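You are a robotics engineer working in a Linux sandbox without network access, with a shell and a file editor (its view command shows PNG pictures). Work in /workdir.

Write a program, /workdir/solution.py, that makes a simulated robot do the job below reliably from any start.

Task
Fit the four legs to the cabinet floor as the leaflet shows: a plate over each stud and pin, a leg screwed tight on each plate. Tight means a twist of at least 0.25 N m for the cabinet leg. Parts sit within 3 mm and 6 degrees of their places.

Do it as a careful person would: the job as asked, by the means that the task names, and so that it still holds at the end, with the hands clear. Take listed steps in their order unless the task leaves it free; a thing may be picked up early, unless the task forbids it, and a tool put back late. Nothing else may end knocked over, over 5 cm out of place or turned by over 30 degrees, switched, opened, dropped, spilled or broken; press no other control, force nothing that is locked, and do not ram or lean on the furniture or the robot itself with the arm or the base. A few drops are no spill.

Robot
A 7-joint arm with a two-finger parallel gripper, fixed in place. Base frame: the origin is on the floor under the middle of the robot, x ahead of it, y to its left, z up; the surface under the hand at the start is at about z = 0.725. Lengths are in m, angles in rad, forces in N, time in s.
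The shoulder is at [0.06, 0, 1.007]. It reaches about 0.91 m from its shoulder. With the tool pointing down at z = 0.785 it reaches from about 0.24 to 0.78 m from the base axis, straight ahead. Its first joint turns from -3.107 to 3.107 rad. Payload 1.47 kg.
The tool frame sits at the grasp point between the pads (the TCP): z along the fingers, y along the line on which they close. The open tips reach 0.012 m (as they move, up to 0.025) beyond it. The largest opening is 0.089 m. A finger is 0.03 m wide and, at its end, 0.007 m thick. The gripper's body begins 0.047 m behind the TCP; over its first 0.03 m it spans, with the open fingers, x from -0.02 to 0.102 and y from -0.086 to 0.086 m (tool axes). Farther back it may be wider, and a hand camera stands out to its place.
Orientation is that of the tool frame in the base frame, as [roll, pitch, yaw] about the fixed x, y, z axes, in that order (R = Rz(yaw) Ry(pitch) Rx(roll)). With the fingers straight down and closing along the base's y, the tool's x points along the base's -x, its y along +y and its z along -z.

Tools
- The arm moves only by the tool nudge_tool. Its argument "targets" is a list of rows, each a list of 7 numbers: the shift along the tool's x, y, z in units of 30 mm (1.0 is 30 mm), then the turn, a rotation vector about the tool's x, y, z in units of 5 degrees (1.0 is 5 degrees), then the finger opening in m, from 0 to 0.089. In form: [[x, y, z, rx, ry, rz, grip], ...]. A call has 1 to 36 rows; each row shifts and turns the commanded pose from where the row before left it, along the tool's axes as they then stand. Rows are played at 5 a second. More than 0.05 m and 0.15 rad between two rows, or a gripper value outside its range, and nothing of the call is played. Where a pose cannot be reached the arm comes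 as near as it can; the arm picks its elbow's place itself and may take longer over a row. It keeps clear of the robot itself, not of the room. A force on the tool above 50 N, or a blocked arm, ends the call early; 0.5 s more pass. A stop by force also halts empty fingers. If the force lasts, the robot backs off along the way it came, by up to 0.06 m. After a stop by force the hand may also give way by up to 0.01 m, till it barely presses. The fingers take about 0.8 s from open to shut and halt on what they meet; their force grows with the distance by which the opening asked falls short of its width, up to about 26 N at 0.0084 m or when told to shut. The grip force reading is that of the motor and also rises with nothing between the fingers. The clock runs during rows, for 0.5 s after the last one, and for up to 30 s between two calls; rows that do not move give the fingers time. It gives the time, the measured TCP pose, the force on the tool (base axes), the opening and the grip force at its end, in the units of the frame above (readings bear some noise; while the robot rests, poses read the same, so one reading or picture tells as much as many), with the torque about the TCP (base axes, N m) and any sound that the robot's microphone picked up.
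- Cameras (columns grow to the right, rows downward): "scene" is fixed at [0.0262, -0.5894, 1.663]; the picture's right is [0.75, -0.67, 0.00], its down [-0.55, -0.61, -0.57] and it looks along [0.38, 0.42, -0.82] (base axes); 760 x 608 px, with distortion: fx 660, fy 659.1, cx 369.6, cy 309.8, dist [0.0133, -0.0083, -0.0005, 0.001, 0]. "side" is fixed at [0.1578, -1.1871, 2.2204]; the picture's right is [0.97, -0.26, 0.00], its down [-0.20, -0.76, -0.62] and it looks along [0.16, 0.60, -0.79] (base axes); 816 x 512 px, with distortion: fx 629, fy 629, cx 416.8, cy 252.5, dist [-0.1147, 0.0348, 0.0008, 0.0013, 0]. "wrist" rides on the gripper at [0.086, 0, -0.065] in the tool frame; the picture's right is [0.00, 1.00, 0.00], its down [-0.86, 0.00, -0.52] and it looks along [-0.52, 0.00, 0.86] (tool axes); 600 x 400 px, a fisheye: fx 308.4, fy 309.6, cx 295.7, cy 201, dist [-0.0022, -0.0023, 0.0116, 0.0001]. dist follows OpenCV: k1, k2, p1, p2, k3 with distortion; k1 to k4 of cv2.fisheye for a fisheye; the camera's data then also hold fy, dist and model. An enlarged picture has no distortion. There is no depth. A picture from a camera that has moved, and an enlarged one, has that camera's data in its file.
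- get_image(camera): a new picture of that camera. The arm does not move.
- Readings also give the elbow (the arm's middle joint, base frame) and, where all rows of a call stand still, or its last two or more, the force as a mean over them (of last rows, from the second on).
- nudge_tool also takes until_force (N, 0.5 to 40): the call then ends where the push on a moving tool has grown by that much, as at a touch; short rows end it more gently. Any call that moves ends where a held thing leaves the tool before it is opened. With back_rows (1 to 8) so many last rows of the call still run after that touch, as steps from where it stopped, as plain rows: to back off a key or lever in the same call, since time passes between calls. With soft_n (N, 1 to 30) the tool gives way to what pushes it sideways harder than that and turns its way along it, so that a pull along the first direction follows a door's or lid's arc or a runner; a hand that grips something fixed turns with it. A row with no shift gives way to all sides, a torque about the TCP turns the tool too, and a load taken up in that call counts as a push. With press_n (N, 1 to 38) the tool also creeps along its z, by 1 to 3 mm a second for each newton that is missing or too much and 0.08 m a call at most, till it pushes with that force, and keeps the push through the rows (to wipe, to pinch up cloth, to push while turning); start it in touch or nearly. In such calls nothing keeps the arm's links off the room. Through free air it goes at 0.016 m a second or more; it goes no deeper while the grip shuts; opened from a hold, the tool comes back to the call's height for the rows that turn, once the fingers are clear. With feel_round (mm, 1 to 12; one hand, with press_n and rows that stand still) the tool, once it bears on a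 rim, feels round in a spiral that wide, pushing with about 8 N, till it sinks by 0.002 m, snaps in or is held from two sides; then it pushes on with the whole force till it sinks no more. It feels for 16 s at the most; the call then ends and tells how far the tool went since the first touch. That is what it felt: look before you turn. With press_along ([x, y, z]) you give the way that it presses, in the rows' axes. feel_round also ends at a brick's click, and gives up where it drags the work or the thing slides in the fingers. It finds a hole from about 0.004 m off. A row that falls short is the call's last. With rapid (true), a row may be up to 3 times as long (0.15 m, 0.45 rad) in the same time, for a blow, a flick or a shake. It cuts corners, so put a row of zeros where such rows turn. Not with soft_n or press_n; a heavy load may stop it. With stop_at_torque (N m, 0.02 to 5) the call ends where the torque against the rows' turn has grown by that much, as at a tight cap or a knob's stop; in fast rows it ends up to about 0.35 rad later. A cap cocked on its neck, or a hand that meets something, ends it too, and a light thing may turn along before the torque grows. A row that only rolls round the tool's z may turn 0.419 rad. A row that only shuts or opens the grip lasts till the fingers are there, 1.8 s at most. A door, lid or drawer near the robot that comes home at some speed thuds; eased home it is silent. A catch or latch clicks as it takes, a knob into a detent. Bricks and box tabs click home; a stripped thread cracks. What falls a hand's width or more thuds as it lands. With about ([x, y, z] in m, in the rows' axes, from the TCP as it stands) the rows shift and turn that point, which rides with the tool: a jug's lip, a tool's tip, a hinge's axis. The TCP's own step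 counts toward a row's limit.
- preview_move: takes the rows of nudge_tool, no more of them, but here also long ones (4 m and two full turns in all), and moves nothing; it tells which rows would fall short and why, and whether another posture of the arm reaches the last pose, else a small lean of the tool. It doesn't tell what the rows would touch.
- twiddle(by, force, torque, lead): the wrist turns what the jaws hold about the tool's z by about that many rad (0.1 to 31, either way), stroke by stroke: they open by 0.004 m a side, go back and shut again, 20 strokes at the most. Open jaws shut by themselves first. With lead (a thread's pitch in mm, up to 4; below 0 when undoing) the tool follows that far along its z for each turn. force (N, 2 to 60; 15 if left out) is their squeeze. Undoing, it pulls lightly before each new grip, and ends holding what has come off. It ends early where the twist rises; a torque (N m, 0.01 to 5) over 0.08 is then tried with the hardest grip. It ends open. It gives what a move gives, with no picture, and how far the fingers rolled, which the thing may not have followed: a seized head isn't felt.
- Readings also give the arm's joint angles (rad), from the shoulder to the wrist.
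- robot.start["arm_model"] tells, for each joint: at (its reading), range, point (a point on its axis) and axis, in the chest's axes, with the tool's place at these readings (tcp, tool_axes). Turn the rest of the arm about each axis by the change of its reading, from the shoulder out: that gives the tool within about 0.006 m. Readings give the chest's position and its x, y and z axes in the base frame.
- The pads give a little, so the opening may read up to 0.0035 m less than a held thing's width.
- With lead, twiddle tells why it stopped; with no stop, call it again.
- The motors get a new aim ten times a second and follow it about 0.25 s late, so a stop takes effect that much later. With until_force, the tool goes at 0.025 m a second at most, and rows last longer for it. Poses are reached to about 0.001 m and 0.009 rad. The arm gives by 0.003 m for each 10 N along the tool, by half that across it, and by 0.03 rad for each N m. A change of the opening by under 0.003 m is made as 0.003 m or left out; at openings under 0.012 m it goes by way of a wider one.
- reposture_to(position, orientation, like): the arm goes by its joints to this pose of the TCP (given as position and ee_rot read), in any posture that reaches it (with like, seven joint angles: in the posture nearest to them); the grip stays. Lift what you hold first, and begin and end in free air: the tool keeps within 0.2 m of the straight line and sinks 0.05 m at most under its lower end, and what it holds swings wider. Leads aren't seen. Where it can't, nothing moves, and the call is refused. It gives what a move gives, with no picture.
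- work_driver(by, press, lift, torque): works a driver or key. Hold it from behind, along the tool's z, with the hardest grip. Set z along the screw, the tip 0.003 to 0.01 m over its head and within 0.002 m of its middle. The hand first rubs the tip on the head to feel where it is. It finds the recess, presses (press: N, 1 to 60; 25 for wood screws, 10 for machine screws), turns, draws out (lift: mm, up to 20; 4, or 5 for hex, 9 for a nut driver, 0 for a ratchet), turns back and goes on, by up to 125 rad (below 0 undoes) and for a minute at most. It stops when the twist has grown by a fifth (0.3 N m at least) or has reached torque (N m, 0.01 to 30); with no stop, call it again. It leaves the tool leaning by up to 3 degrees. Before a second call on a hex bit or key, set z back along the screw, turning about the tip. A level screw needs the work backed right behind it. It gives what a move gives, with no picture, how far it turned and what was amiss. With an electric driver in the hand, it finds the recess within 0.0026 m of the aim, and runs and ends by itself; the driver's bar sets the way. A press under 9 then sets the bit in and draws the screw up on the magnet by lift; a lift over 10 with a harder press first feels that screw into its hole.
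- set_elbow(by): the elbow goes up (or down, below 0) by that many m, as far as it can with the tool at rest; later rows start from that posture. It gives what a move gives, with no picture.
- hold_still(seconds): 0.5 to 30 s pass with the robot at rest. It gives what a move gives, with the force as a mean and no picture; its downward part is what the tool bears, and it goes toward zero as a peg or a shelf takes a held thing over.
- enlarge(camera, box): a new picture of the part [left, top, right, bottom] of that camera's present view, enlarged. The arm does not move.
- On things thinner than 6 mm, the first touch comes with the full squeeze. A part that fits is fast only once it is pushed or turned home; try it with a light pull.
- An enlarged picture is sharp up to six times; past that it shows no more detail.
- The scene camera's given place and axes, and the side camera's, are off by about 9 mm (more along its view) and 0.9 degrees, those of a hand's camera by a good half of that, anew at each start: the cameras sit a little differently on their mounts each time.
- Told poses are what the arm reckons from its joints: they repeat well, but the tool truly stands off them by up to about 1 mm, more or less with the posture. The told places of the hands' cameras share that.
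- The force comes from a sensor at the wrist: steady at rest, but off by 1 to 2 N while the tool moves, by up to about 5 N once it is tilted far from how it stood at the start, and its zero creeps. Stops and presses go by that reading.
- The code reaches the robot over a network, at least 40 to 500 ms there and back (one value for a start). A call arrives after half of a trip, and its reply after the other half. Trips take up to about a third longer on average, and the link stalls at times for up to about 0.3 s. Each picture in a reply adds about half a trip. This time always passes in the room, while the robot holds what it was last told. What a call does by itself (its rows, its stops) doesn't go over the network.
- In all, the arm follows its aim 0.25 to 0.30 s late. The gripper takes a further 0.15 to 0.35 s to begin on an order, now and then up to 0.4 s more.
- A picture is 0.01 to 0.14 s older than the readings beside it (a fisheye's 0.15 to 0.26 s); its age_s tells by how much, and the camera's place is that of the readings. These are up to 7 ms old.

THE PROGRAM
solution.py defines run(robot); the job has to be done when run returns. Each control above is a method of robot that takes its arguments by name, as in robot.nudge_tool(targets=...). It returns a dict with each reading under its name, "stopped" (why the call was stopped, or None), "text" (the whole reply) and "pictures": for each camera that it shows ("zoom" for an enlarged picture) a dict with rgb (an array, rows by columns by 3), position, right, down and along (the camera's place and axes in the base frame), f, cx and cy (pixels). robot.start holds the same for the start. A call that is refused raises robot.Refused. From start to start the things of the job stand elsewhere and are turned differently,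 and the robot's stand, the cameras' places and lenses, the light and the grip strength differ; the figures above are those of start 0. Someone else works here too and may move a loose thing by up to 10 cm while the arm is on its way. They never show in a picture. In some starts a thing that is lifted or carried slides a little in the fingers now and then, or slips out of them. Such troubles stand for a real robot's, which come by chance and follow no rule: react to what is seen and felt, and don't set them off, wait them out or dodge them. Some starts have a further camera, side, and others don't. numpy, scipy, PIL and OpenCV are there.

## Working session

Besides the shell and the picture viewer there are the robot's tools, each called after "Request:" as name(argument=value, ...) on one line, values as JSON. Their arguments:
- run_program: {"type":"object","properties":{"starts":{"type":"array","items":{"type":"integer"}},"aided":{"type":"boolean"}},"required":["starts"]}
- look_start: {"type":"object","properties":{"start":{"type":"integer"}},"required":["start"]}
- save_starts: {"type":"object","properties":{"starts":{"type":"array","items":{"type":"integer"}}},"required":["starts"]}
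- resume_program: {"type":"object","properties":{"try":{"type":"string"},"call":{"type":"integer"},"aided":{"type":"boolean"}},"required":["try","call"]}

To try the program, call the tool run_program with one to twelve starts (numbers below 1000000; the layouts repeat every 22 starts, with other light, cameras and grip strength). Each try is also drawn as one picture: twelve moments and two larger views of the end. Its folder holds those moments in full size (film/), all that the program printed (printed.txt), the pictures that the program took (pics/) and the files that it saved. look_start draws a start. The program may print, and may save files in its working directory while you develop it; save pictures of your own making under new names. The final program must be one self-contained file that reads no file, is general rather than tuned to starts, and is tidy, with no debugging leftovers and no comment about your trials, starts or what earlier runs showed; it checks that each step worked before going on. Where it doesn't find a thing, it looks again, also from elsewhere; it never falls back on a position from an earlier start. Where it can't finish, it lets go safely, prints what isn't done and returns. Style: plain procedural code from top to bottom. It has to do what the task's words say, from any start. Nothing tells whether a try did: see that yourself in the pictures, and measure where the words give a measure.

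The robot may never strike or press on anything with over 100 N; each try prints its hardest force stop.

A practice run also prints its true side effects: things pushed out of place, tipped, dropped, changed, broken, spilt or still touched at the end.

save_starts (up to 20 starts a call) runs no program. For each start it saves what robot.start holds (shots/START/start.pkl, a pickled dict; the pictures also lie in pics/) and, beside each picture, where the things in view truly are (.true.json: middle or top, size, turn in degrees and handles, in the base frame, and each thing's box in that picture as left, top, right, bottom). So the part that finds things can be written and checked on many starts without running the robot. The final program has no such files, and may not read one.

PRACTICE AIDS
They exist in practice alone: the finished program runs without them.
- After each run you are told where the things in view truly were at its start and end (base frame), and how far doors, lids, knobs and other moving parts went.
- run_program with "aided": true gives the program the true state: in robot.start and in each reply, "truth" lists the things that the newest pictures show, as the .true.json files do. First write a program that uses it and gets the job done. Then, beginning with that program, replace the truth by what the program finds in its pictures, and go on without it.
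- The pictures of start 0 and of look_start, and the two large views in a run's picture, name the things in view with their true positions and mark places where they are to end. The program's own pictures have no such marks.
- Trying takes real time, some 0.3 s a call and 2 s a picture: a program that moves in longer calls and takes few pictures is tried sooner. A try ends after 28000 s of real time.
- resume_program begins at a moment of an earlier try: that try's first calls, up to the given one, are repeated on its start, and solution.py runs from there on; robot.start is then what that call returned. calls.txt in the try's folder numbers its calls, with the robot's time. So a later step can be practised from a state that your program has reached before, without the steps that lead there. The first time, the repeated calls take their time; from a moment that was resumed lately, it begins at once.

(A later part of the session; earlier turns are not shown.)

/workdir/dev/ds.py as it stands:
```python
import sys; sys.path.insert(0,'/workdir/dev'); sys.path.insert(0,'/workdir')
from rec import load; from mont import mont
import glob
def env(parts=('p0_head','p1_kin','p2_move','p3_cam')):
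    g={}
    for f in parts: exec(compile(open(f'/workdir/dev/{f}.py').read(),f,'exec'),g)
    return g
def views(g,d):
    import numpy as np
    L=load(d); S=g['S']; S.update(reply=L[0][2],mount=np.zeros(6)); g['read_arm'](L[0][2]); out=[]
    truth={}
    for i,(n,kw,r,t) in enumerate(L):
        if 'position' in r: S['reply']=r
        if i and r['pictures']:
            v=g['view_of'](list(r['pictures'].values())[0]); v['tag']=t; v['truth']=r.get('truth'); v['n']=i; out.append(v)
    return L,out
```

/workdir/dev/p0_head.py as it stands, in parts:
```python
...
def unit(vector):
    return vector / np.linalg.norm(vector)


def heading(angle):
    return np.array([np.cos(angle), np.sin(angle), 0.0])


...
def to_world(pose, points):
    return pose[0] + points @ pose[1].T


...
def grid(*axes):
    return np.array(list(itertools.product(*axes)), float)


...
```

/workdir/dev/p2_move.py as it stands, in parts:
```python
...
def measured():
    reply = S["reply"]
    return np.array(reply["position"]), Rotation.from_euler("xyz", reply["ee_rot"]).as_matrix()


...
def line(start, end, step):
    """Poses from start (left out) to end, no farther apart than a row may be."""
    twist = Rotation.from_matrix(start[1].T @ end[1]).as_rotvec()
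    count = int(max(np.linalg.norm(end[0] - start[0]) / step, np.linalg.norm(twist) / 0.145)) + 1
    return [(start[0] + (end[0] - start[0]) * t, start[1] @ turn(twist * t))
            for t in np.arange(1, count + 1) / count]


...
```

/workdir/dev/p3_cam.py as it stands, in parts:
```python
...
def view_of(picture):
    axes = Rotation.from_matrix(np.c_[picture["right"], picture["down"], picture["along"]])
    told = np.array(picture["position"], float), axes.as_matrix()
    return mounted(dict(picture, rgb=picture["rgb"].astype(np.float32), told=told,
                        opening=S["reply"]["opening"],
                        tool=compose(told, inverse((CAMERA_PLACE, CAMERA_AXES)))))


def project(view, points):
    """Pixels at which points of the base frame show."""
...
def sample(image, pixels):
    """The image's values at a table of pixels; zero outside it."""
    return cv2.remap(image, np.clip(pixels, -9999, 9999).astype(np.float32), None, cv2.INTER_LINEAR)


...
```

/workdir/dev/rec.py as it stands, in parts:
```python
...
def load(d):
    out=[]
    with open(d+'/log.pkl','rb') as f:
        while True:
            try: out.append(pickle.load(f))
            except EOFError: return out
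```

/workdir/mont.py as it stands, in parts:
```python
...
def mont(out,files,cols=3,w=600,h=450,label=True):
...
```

View /workdir/view/a.png

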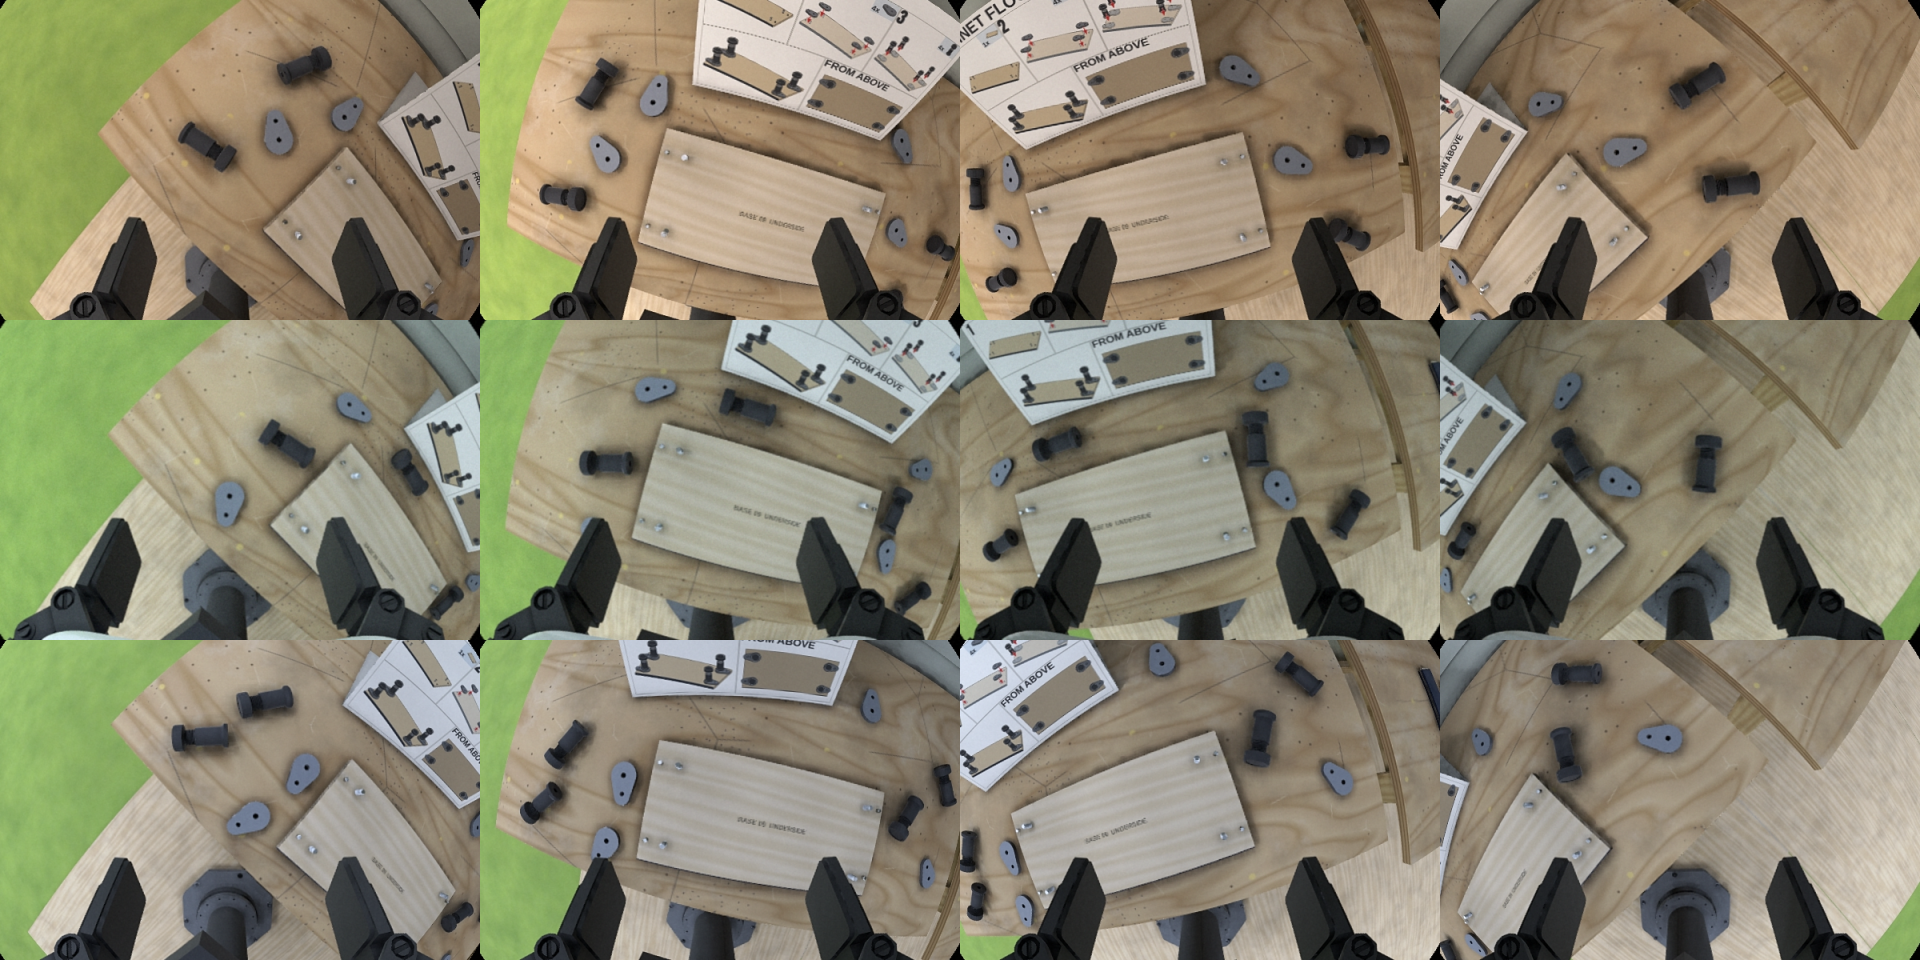

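```bash
cd /workdir; python3 - <<'E'
import sys; sys.path.insert(0,'/workdir/dev')
from ds import *
import numpy as np
g=env()
ims=[]
for s in [0,5,8,12]:
    L,V=views(g,f'runs/006_start{s}')
    ims+=[v['rgb'][...,::-1].astype(np.uint8) for v in V if v['tag']!='survey']
    print('start',s)
    for i,(n,kw,r,t) in enumerate(L):
        P=[x for x in r.get('truth',[]) if 'panel' in x['name']]
        print('  ',i,n,t,r.get('time_s'),r.get('position'),r.get('wrist_force'),P and (P[0]['centre'],P[0]['yaw']),r.get('stopped'))
mont('view/a.png',ims,6,320,320)
E
```

```text
start 0
   0 start  0.0 [0.4834, 0.2266, 0.99] [0.0, 0.0, 0.0] ([0.48, 0.01, 0.747], -90.0) None
   1 reposture_to survey 3.9 [0.3952, 0.3449, 1.0952] [0.1, 0.1, 0.3] ([0.48, 0.01, 0.747], -90.0) None
   2 get_image survey None None None ([0.48, 0.01, 0.747], -90.0) None
   3 nudge_tool survey 7.4 [0.5228, 0.1282, 1.0948] [0.4, 0.0, 0.1] ([0.48, 0.01, 0.747], -90.0) None
   4 get_image survey None None None ([0.48, 0.01, 0.747], -90.0) None
   5 nudge_tool survey 10.2 [0.5228, -0.128, 1.0945] [0.5, 0.5, 0.5] ([0.48, 0.01, 0.747], -90.0) None
   6 get_image survey None None None ([0.48, 0.01, 0.747], -90.0) None
   7 nudge_tool survey 13.7 [0.3954, -0.3438, 1.0947] [0.4, 0.3, 0.5] ([0.48, 0.01, 0.747], -90.0) None
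   8 get_image survey None None None ([0.48, 0.01, 0.747], -90.0) None
   9 reposture_to stud 16.0 [0.4069, -0.1773, 0.9117] [0.2, 0.2, 0.2] ([0.48, 0.01, 0.747], -90.0) None
   10 enlarge stud None None None ([0.48, 0.01, 0.747], -90.0) None
   11 nudge_tool stud 18.1 [0.4016, -0.1752, 0.8205] [0.2, 0.1, 0.0] ([0.48, 0.01, 0.747], -90.0) None
   12 enlarge stud None None None ([0.48, 0.01, 0.747], -90.0) None
   13 nudge_tool stud 23.1 [0.4073, -0.1876, 0.8201] [0.0, 0.3, 0.1] ([0.48, 0.01, 0.747], -90.0) None
   14 enlarge stud None None None ([0.48, 0.01, 0.747], -90.0) None
   15 nudge_tool stud 29.6 [0.4137, -0.1769, 0.82] [-0.1, 0.2, -0.1] ([0.48, 0.01, 0.747], -90.0) None
   16 enlarge stud None None None ([0.48, 0.01, 0.747], -90.0) None
   17 reposture_to plate 34.6 [0.4989, -0.3061, 0.8856] [0.4, 0.2, 0.2] ([0.464, -0.051, 0.747], -97.0) None
   18 enlarge plate None None None ([0.464, -0.051, 0.747], -97.0) None
   19 reposture_to leg 37.4 [0.3169, -0.3942, 0.903] [0.2, 0.3, 0.3] ([0.464, -0.051, 0.747], -97.0) None
   20 enlarge leg None None None ([0.464, -0.051, 0.747], -97.0) None
start 5
   0 start  0.0 [0.4149, -0.336, 1.0676] [0.0, 0.0, 0.0] ([0.561, -0.093, 0.747], 91.0) None
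   1 reposture_to survey 3.7 [0.3944, 0.3447, 1.0946] [-0.7, 0.4, 1.6] ([0.561, -0.093, 0.747], 91.0) None
   2 get_image survey None None None ([0.561, -0.093, 0.747], 91.0) None
   3 nudge_tool survey 7.2 [0.5227, 0.1279, 1.0952] [-0.8, 0.4, 1.0] ([0.561, -0.093, 0.747], 91.0) None
   4 get_image survey None None None ([0.561, -0.093, 0.747], 91.0) None
   5 nudge_tool survey 10.1 [0.5225, -0.1284, 1.0949] [-0.2, 0.0, 0.3] ([0.561, -0.093, 0.747], 91.0) None
   6 get_image survey None None None ([0.561, -0.093, 0.747], 91.0) None
   7 nudge_tool survey 13.6 [0.3954, -0.344, 1.0942] [-0.1, 0.2, -0.8] ([0.561, -0.093, 0.747], 91.0) None
   8 get_image survey None None None ([0.561, -0.093, 0.747], 91.0) None
   9 reposture_to stud 16.8 [0.4902, -0.2836, 0.9122] [-0.2, 0.0, -0.1] ([0.561, -0.093, 0.747], 91.0) None
   10 enlarge stud None None None ([0.561, -0.093, 0.747], 91.0) None
   11 nudge_tool stud 19.1 [0.4849, -0.2811, 0.8204] [-0.2, 0.2, 0.2] ([0.561, -0.093, 0.747], 91.0) None
   12 enlarge stud None None None ([0.561, -0.093, 0.747], 91.0) None
   13 nudge_tool stud 23.8 [0.4913, -0.2928, 0.8209] [-0.2, -0.1, 0.4] ([0.561, -0.093, 0.747], 91.0) None
   14 enlarge stud None None None ([0.561, -0.093, 0.747], 91.0) None
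   15 nudge_tool stud 28.8 [0.4965, -0.2812, 0.8202] [-0.5, 0.2, 0.1] ([0.561, -0.093, 0.747], 91.0) None
   16 enlarge stud None None None ([0.561, -0.093, 0.747], 91.0) None
   17 reposture_to plate 34.7 [0.3989, -0.4647, 0.8851] [-0.2, 0.0, -0.6] ([0.531, -0.166, 0.747], 92.0) None
   18 enlarge plate None None None ([0.531, -0.166, 0.747], 92.0) None
   19 reposture_to leg 38.0 [0.3596, -0.3114, 0.9028] [-0.2, 0.1, -0.5] ([0.531, -0.166, 0.747], 92.0) None
   20 enlarge leg None None None ([0.531, -0.166, 0.747], 92.0) None
start 8
   0 start  0.0 [0.4777, -0.2391, 0.9804] [0.0, 0.0, 0.0] ([0.539, 0.125, 0.747], -85.0) None
   1 reposture_to survey 3.7 [0.3945, 0.345, 1.0953] [-0.8, 0.0, -1.9] ([0.539, 0.125, 0.747], -85.0) None
   2 get_image survey None None None ([0.539, 0.125, 0.747], -85.0) None
   3 nudge_tool survey 5.7 [0.5231, 0.1271, 1.0946] [-0.9, -0.2, -2.0] ([0.539, 0.125, 0.747], -85.0) None
   4 get_image survey None None None ([0.539, 0.125, 0.747], -85.0) None
   5 nudge_tool survey 7.8 [0.5229, -0.1282, 1.0949] [-0.3, 0.1, -0.9] ([0.539, 0.125, 0.747], -85.0) None
   6 get_image survey None None None ([0.539, 0.125, 0.747], -85.0) None
   7 nudge_tool survey 9.9 [0.3943, -0.3447, 1.0946] [0.0, 0.2, -0.4] ([0.539, 0.125, 0.747], -85.0) None
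   8 get_image survey None None None ([0.539, 0.125, 0.747], -85.0) None
   9 reposture_to stud 12.3 [0.4823, -0.0698, 0.9126] [-0.2, 0.1, -0.1] ([0.539, 0.125, 0.747], -85.0) None
   10 enlarge stud None None None ([0.539, 0.125, 0.747], -85.0) None
   11 nudge_tool stud 14.4 [0.477, -0.0663, 0.8207] [0.0, -0.1, 0.3] ([0.539, 0.125, 0.747], -85.0) None
   12 enlarge stud None None None ([0.539, 0.125, 0.747], -85.0) None
   13 nudge_tool stud 18.1 [0.4831, -0.0788, 0.8206] [-0.1, 0.0, 0.2] ([0.539, 0.125, 0.747], -85.0) None
   14 enlarge stud None None None ([0.539, 0.125, 0.747], -85.0) None
   15 nudge_tool stud 23.0 [0.4897, -0.0641, 0.8197] [0.4, -0.2, 0.0] ([0.539, 0.125, 0.747], -85.0) None
   16 enlarge stud None None None ([0.539, 0.125, 0.747], -85.0) None
   17 enlarge plate None None None ([0.539, 0.125, 0.747], -85.0) None
   18 reposture_to leg 28.2 [0.5096, -0.2144, 0.9026] [0.2, 0.2, -0.2] ([0.544, 0.059, 0.747], -81.0) None
   19 enlarge leg None None None ([0.544, 0.059, 0.747], -81.0) None
start 12
   0 start  0.0 [0.4274, 0.0033, 1.01] [0.0, 0.0, 0.0] ([0.642, -0.066, 0.747], 91.0) None
   1 reposture_to survey 3.6 [0.3942, 0.3448, 1.0947] [-1.2, -0.3, 0.0] ([0.642, -0.066, 0.747], 91.0) None
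   2 get_image survey None None None ([0.642, -0.066, 0.747], 91.0) None
   3 nudge_tool survey 5.9 [0.5232, 0.1278, 1.0945] [-0.3, 0.0, 0.1] ([0.642, -0.066, 0.747], 91.0) None
   4 get_image survey None None None ([0.642, -0.066, 0.747], 91.0) None
   5 nudge_tool survey 8.3 [0.5226, -0.1282, 1.0948] [0.0, -0.1, -0.1] ([0.642, -0.066, 0.747], 91.0) None
   6 get_image survey None None None ([0.642, -0.066, 0.747], 91.0) None
   7 nudge_tool survey 10.5 [0.3949, -0.3448, 1.0945] [-0.2, 0.2, 0.4] ([0.642, -0.066, 0.747], 91.0) None
   8 get_image survey None None None ([0.642, -0.066, 0.747], 91.0) None
   9 reposture_to stud 12.6 [0.5722, -0.2561, 0.912] [-0.2, -0.1, 0.6] ([0.642, -0.066, 0.747], 91.0) None
   10 enlarge stud None None None ([0.642, -0.066, 0.747], 91.0) None
   11 nudge_tool stud 14.2 [0.5662, -0.2538, 0.8198] [-0.1, -0.1, 0.4] ([0.642, -0.066, 0.747], 91.0) None
   12 enlarge stud None None None ([0.642, -0.066, 0.747], 91.0) None
   13 nudge_tool stud 18.0 [0.5734, -0.2652, 0.821] [-0.6, 0.4, 0.1] ([0.642, -0.066, 0.747], 91.0) None
   14 enlarge stud None None None ([0.642, -0.066, 0.747], 91.0) None
   15 nudge_tool stud 22.1 [0.578, -0.2551, 0.8202] [0.1, 0.0, 0.3] ([0.642, -0.066, 0.747], 91.0) None
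   16 enlarge stud None None None ([0.642, -0.066, 0.747], 91.0) None
   17 reposture_to plate 26.8 [0.6241, -0.39, 0.8849] [0.1, 0.0, 0.0] ([0.642, -0.066, 0.747], 91.0) None
   18 enlarge plate None None None ([0.642, -0.066, 0.747], 91.0) None
   19 reposture_to leg 28.4 [0.4947, -0.3967, 0.9025] [0.0, 0.0, 0.4] ([0.642, -0.066, 0.747], 91.0) None
   20 enlarge leg None None None ([0.642, -0.066, 0.747], 91.0) None
```

View /workdir/view/a.png

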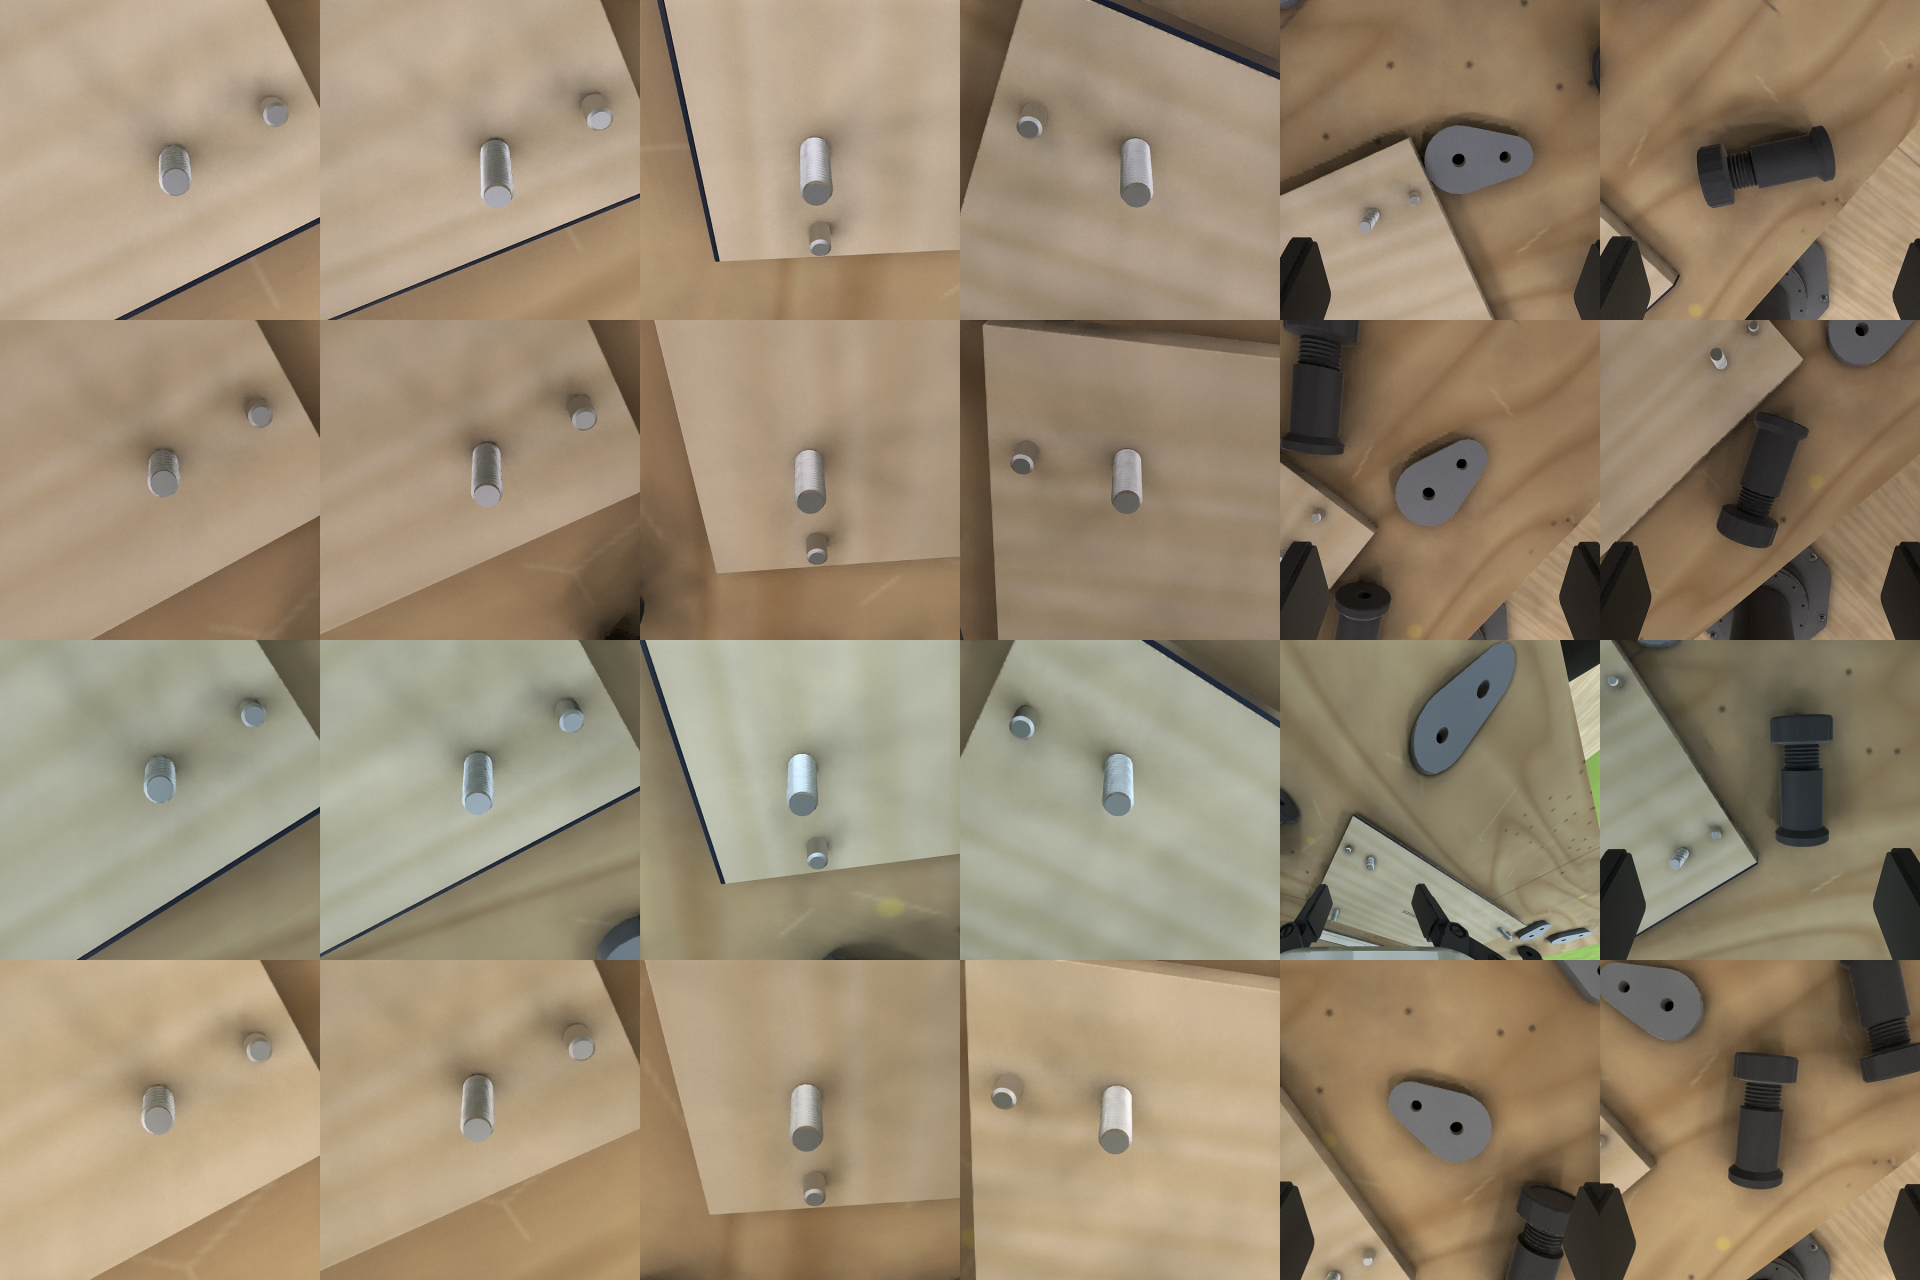

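```bash
cd /workdir; python3 - <<'E'
import sys; sys.path.insert(0,'/workdir/dev')
from ds import *
import numpy as np, cv2
g=env(); globals().update({k:v for k,v in g.items() if not k.startswith('__')})
ims=[]
for s in [8,12,16]:
    L,V=views(g,f'runs/006_start{s}')
    v=V[-1]
    legs=[t for t in v['truth'] if t['name']=='cabinet leg']
    t=min(legs,key=lambda t:gap(t['centre'],v['tool'][0])); c=np.array(t['centre']); u=heading(np.radians(t['yaw']))
    w=unit(np.cross(u,c-v['eye'][0]))
    a=np.arange(-0.06,0.06,0.0001); b=np.arange(-0.035,0.035,0.0001)
    P=c-u*a[None,:,None]+w*b[:,None,None]
    im=sample(v['rgb'],project(v,P)); im=(255*(im/255)**0.55).astype(np.uint8)[...,::-1].copy()
    print(s,(c-v['eye'][0])@u,np.linalg.norm(c-v['eye'][0]))
    for k in range(0,1200,100): cv2.line(im,(k,0),(k,15),(0,255,255),1)
    for k in range(0,700,50): cv2.line(im,(0,k),(15,k),(0,255,255),1)
    ims.append(im)
mont('view/a.png',ims,2,960,560)
E
```

```text
8 0.034722080684141496 0.2506688253453149
12 0.0364659861152687 0.24998707966612993
16 0.0022078622038813824 0.24946490735171553
```

View /workdir/view/a.png

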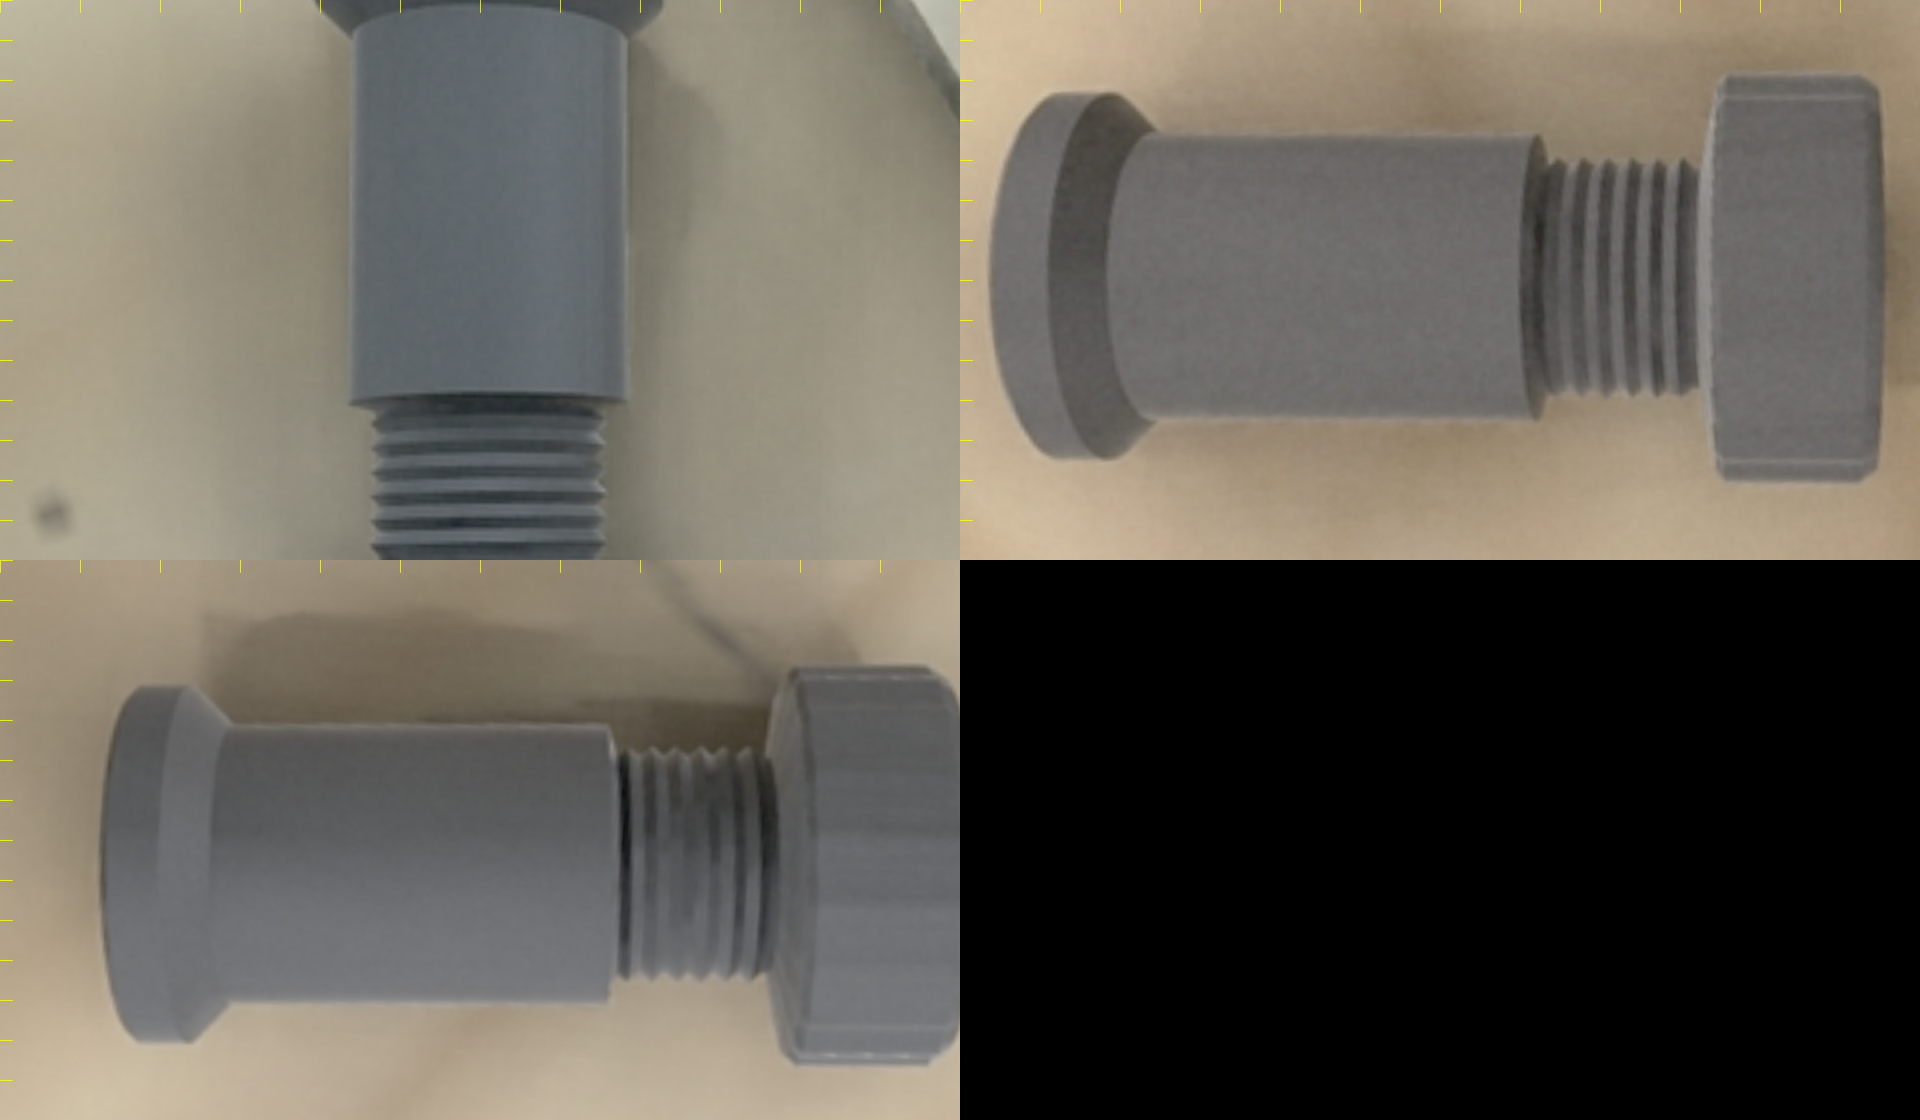

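```bash
cd /workdir; python3 - <<'E'
import sys; sys.path.insert(0,'/workdir/dev')
from ds import *
import numpy as np, cv2
np.set_printoptions(precision=2,suppress=True,linewidth=200)
g=env(); globals().update({k:v for k,v in g.items() if not k.startswith('__')})
for s in [0,1,2,3,5,8,11,12,13,15,16,17]:
    L,V=views(g,f'runs/006_start{s}')
    for v in V[1:2]:
        im=cv2.GaussianBlur(v['rgb'],(0,0),0.8)+4
        f=np.dstack([np.log(im[...,0]/im[...,2]),np.log(im[...,1]/np.sqrt(im[...,0]*im[...,2])),np.log(im.mean(2))])
        def at(P):
            px=project(v,P); ok=(px[:,0]>5)&(px[:,0]<595)&(px[:,1]>5)&(px[:,1]<260)
            return sample(f,px[ok][None])[0] if ok.any() else np.zeros((0,3))
        G=grid(np.arange(0.3,0.8,0.01),np.arange(-0.5,0.5,0.01),[0.725]); ref=np.median(at(G),0)
        out={}
        for t in v['truth']:
            c=np.array(t['centre']); u=heading(np.radians(t['yaw'])); w=np.cross(UP,u)
            if t['name']=='leg plate': P=c+0.006*UP+np.array([a*u+b*w for a in(-0.03,0,0.008) for b in(-0.008,0.008)])
            elif t['name']=='cabinet leg': P=c+np.array([a*u+b*w for a in(-0.04,0,0.02,0.04) for b in(-0.008,0.008)])
            elif 'panel' in t['name']:
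                P=c+np.array([a*u+b*w for a in np.linspace(-.22,.22,20) for b in np.linspace(-.1,.1,10)])
                out['table']=[at(np.array([c+a*u+b*w-0.02*UP for a in np.linspace(-.4,.4,40) for b in np.linspace(-.14,.14,15) if abs(a)>0.26]))]
            else: continue
            out.setdefault(t['name'][-5:],[]).append(at(P))
        print(s,'ref',ref,' '.join(f"{k} {np.median(np.vstack(a),0)-ref}±{(np.percentile(np.vstack(a),80,0)-np.percentile(np.vstack(a),20,0))[[0,2]]/2}" for k,a in out.items()))
print([k for k in L[0][2]['truth']][-1]); print({t['name'] for t in L[0][2]['truth']})
E
```

```text
0 ref [0.39 0.03 4.92] table [0.02 0.   0.08]±[0.04 0.14] panel [-0.14 -0.01  0.24]±[0.02 0.03] plate [-0.45 -0.06  0.06]±[0.01 0.23] t leg [-0.4  -0.06 -0.85]±[0.01 0.18]
1 ref [0.36 0.04 4.89] table [ 0.02 -0.    0.02]±[0.23 0.17] panel [-0.13 -0.01  0.24]±[0.02 0.03] plate [-0.45 -0.06  0.05]±[0.   0.13] t leg [-0.35 -0.05 -1.16]±[0.06 0.16]
2 ref [0.22 0.06 4.9 ] table [ 0.01  0.   -0.02]±[0.11 0.43] panel [-0.14 -0.01  0.23]±[0.02 0.03] plate [-0.46 -0.05 -0.24]±[0.05 0.15] t leg [-0.41 -0.05 -0.92]±[0.02 0.17]
3 ref [0.28 0.06 5.01] table [ 0.02  0.   -0.11]±[0.05 0.22] panel [-0.13 -0.01  0.22]±[0.02 0.02] plate [-0.46 -0.06 -0.05]±[0.01 0.04] t leg [-0.4  -0.05 -0.9 ]±[0.01 0.14]
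5 ref [0.44 0.03 4.93] table [ 0.03  0.01 -0.05]±[0.02 0.15] panel [-0.14 -0.01  0.13]±[0.02 0.04] plate [-0.47 -0.06 -0.04]±[0.01 0.08] t leg [-0.39 -0.05 -0.89]±[0.01 0.14]
8 ref [0.22 0.07 4.81] table [ 0.05  0.01 -0.07]±[0.04 0.2 ] panel [-0.12 -0.01  0.22]±[0.02 0.04] plate [-0.43 -0.05  0.04]±[0.01 0.21] t leg [-0.37 -0.04 -0.98]±[0.07 0.32]
11 ref [0.37 0.04 5.16] table [ 0.02  0.   -0.1 ]±[0.06 0.14] panel [-0.14 -0.02  0.2 ]±[0.02 0.03] plate [-0.45 -0.06  0.05]±[0. 0.] t leg [-0.36 -0.05 -1.16]±[0.09 0.22]
12 ref [0.43 0.05 5.09] table [ 0.06  0.01 -0.15]±[0.02 0.1 ] panel [-0.11 -0.01  0.13]±[0.02 0.05] plate [-0.43 -0.06 -0.06]±[0.01 0.18] t leg [-0.35 -0.05 -0.96]±[0.03 0.17]
13 ref [0.42 0.04 4.98] table [ 0.03  0.   -0.03]±[0.03 0.15] panel [-0.13 -0.01  0.21]±[0.02 0.03] plate [-0.44 -0.06  0.06]±[0.   0.06] t leg [-0.38 -0.06 -0.83]±[0.02 0.15]
15 ref [0.25 0.02 4.84] table [ 0.05  0.   -0.07]±[0.07 0.4 ] panel [-0.11 -0.01  0.29]±[0.02 0.02] plate [-0.42 -0.05 -0.24]±[0.01 0.18] t leg [-0.33 -0.05 -1.2 ]±[0.08 0.22]
16 ref [0.35 0.05 5.08] table [0.01 0.   0.05]±[0.03 0.16] panel [-0.13 -0.01  0.23]±[0.02 0.03] plate [-0.46 -0.06 -0.14]±[0. 0.] t leg [-0.4  -0.06 -0.83]±[0.01 0.06]
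17 ref [0.2  0.02 4.9 ] table [ 0.01  0.   -0.05]±[0.1 0.3] panel [-0.14 -0.01  0.21]±[0.02 0.02] plate [-0.46 -0.05  0.01]±[0.01 0.16] t leg [-0.41 -0.06 -1.03]±[0.03 0.23]
{'name': 'cabinet leg', 'centre': [0.596, 0.471, 0.749], 'size': [0.05, 0.05, 0.1], 'yaw': -30.0, 'tilt': 88, 'foot_top_z': [0.722, 0.776]}
{'cabinet leg', 'cabinet floor panel', 'leg plate'}
```

```bash
cd /workdir; python3 - <<'E'
import sys; sys.path.insert(0,'/workdir/dev')
from ds import *
import numpy as np, cv2
g=env(); globals().update({k:v for k,v in g.items() if not k.startswith('__')})
for d in ['002_start0','003_start0','004_start0','005_start0']:
    try: L=load('runs/'+d)
    except Exception as e: print(d,e); continue
    o=None; out=[]
    for i,(n,kw,r,t) in enumerate(L):
        o=r.get('opening',o)
        if r['pictures'] and i: out.append((i,kw.get('camera'),list(r['pictures'])[0][0],o,kw.get('box')))
    print(d,out)
E
ls runs/00[2-5]*/ runs/004*/film
```

```text
002_start0 [Errno 2] No such file or directory: 'runs/002_start0/log.pkl'
003_start0 [(2, 'wrist', 'w', 0.0889, None), (62, 'scene', 'z', 0.0889, [204, 64, 431, 291]), (63, 'side', 'z', 0.0889, [347, 126, 470, 248]), (65, 'scene', 'z', 0.0889, [204, 64, 431, 291]), (66, 'side', 'z', 0.0889, [347, 126, 470, 248]), (68, 'scene', 'z', 0.0889, [204, 64, 431, 291]), (69, 'side', 'z', 0.0889, [347, 126, 470, 248]), (72, 'wrist', 'z', 0.0889, [204, 126, 388, 310]), (73, 'wrist', 'w', 0.0889, None), (75, 'wrist', 'z', 0.0889, [205, 126, 387, 308]), (76, 'wrist', 'w', 0.0889, None), (78, 'wrist', 'z', 0.0889, [205, 127, 387, 309]), (79, 'wrist', 'w', 0.0889, None), (81, 'wrist', 'z', 0.0889, [237, 88, 352, 202]), (82, 'wrist', 'w', 0.0889, None), (84, 'wrist', 'z', 0.0889, [211, 115, 375, 279]), (85, 'wrist', 'w', 0.0889, None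), (87, 'wrist', 'z', 0.0889, [213, 116, 378, 281]), (88, 'wrist', 'w', 0.0889, None), (90, 'wrist', 'z', 0.0889, [216, 113, 381, 277]), (91, 'wrist', 'w', 0.0889, None), (93, 'wrist', 'z', 0.0889, [205, 129, 387, 311]), (94, 'wrist', 'w', 0.0889, None)]
004_start0 [(3, 'wrist', 'z', 0.07, [164, 86, 427, 349]), (8, 'wrist', 'w', 0.0539, None), (9, 'wrist', 'z', 0.0539, [156, 175, 433, 400]), (12, 'wrist', 'w', 0.0539, None), (15, 'wrist', 'z', 0.0539, [149, 145, 442, 400]), (18, 'wrist', 'z', 0.0539, [150, 145, 443, 400]), (22, 'wrist', 'z', 0.0695, [195, 83, 398, 286]), (26, 'wrist', 'w', 0.0748, None), (30, 'wrist', 'w', 0.0, None), (33, 'wrist', 'w', 0.0, None), (34, 'scene', 'z', 0.0, [92, 42, 305, 256]), (38, 'scene', 'z', 0.0796, [145, 95, 252, 202]), (40, 'wrist', 'w', 0.0801, None), (41, 'wrist', 'z', 0.0801, [187, 60, 410, 283]), (46, 'wrist', 'w', 0.0, None), (49, 'wrist', 'z', 0.0, [161, 71, 434, 343]), (51, 'scene', 'z', 0.0, [179, 139, 290, 250]), (53, 'wrist', 'z', 0.0, [207, 103, 389, 285]), (55, 'scene', 'z', 0.0, [204, 170, 270, 235]), (57, 'scene', 'z', 0.0, [204, 170, 270, 235]), (59, 'scene', 'z', 0.0, [204, 170, 270, 235]), (61, 'scene', 'z', 0.0, [204, 170, 270, 235]), (63, 'scene', 'z', 0.0, [204, 170, 270, 235]), (65, 'scene', 'z', 0.0, [204, 170, 270, 235])]
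005_start0 [(7, 'wrist', 'w', 0.0539, None), (11, 'wrist', 'z', 0.0539, [150, 144, 443, 400]), (15, 'wrist', 'z', 0.0695, [195, 83, 398, 286]), (19, 'wrist', 'w', 0.0748, None), (21, 'wrist', 'w', 0.0748, None), (25, 'wrist', 'w', 0.0499, None), (28, 'wrist', 'w', 0.0499, None), (29, 'scene', 'z', 0.0499, [92, 42, 305, 256]), (33, 'scene', 'z', 0.0796, [145, 95, 252, 202]), (35, 'wrist', 'w', 0.0796, None), (36, 'wrist', 'z', 0.0796, [186, 62, 407, 283]), (42, 'wrist', 'w', 0.0495, None), (45, 'wrist', 'z', 0.0495, [160, 75, 431, 345]), (47, 'scene', 'z', 0.0495, [179, 139, 290, 250]), (49, 'wrist', 'z', 0.0495, [209, 103, 385, 279]), (51, 'scene', 'z', 0.0495, [204, 170, 270, 235]), (53, 'scene', 'z', 0.0495, [204, 170, 270, 235]), (55, 'scene', 'z', 0.0737, [204, 170, 270, 235]), (57, 'scene', 'z', 0.0733, [204, 170, 270, 235]), (59, 'scene', 'z', 0.0733, [204, 170, 270, 235]), (61, 'scene', 'z', 0.0733, [204, 170, 270, 235])]
runs/002_start0/:
calls.txt
film.png
printed.txt
solution.py

runs/003_start0/:
calls.txt
film.png
log.pkl
printed.txt
solution.py

runs/004_start0/:
calls.txt
film.png
log.pkl
printed.txt
solution.py

runs/005_start0/:
calls.txt
film
film.png
log.pkl
pics
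printed.txt
solution.pyls: cannot access 'runs/004*/film': No such file or directory
```

```bash
cd /workdir; cat > dev/t_hand.py <<'E'
import sys; sys.path.insert(0,'/workdir/dev')
from ds import *
import numpy as np, cv2
g=env(); globals().update({k:v for k,v in g.items() if not k.startswith('__')})
def fingertip(opening):
    return np.interp(opening, [0.036, 0.054, 0.064, 0.075, 0.089], [0.0247, 0.0223, 0.0204, 0.0175, 0.0122])
def hand_blocks(opening):
    tip=fingertip(opening); pad=opening/2; out=[]
    for side in (-1,1):
        out.append(np.vstack([grid([-0.008,0.008],[pad,pad+0.007],[tip]),grid([-0.015,0.015],[pad,pad+0.011],[tip-0.014]),grid([-0.015,0.015],[pad,pad+0.024],[tip-0.055])])*[1,side,1])
        out.append(np.vstack([grid([-0.018,0.018],[pad+0.002,pad+0.042],[tip-0.06]),grid([-0.02,0.02],[0,0.06],[-0.11])])*[1,side,1])
    out.append(grid([-0.045,0.045],[-0.045,0.045],[-0.09,-0.25]))
    out.append(grid([0.06,0.102],[-0.022,0.022],[-0.047,-0.1]))
    out.append(grid([-0.065,-0.04],[-0.025,0.025],[-0.09,-0.14]))
    return out
ims=[]
for d,ids in [('003_start0',[62,65,68,73]),('005_start0',[7,19,25,42,29,33,47,55])]:
    L=load('runs/'+d)
    for i,(n,kw,r,t) in enumerate(L):
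        if 'position' in r: S.update(reply=r,mount=np.zeros(6))
        if i in ids:
            p=list(r['pictures'].values())[0]
            if kw['camera']=='wrist': S['mount']=np.array([-0.0049,-0.0032,-0.0004,-0.0023,-0.0006,-0.0126])
            else: S['mount']=np.zeros(6)
            v=view_of(p); im=(255*(v['rgb']/255)**0.6).astype(np.uint8)[...,::-1].copy()
            B=hand_blocks(S['reply']['opening'])
            for b in (B[:4] if kw['camera']=='wrist' else B):
                px=project(v,to_world(measured(),b)); cv2.polylines(im,[cv2.convexHull(px.astype(np.int32))],True,(0,255,255),1)
            ims.append(im)
mont('view/a.png',ims,4,480,400)
E
python3 dev/t_hand.py
```

```text
(no output)
```

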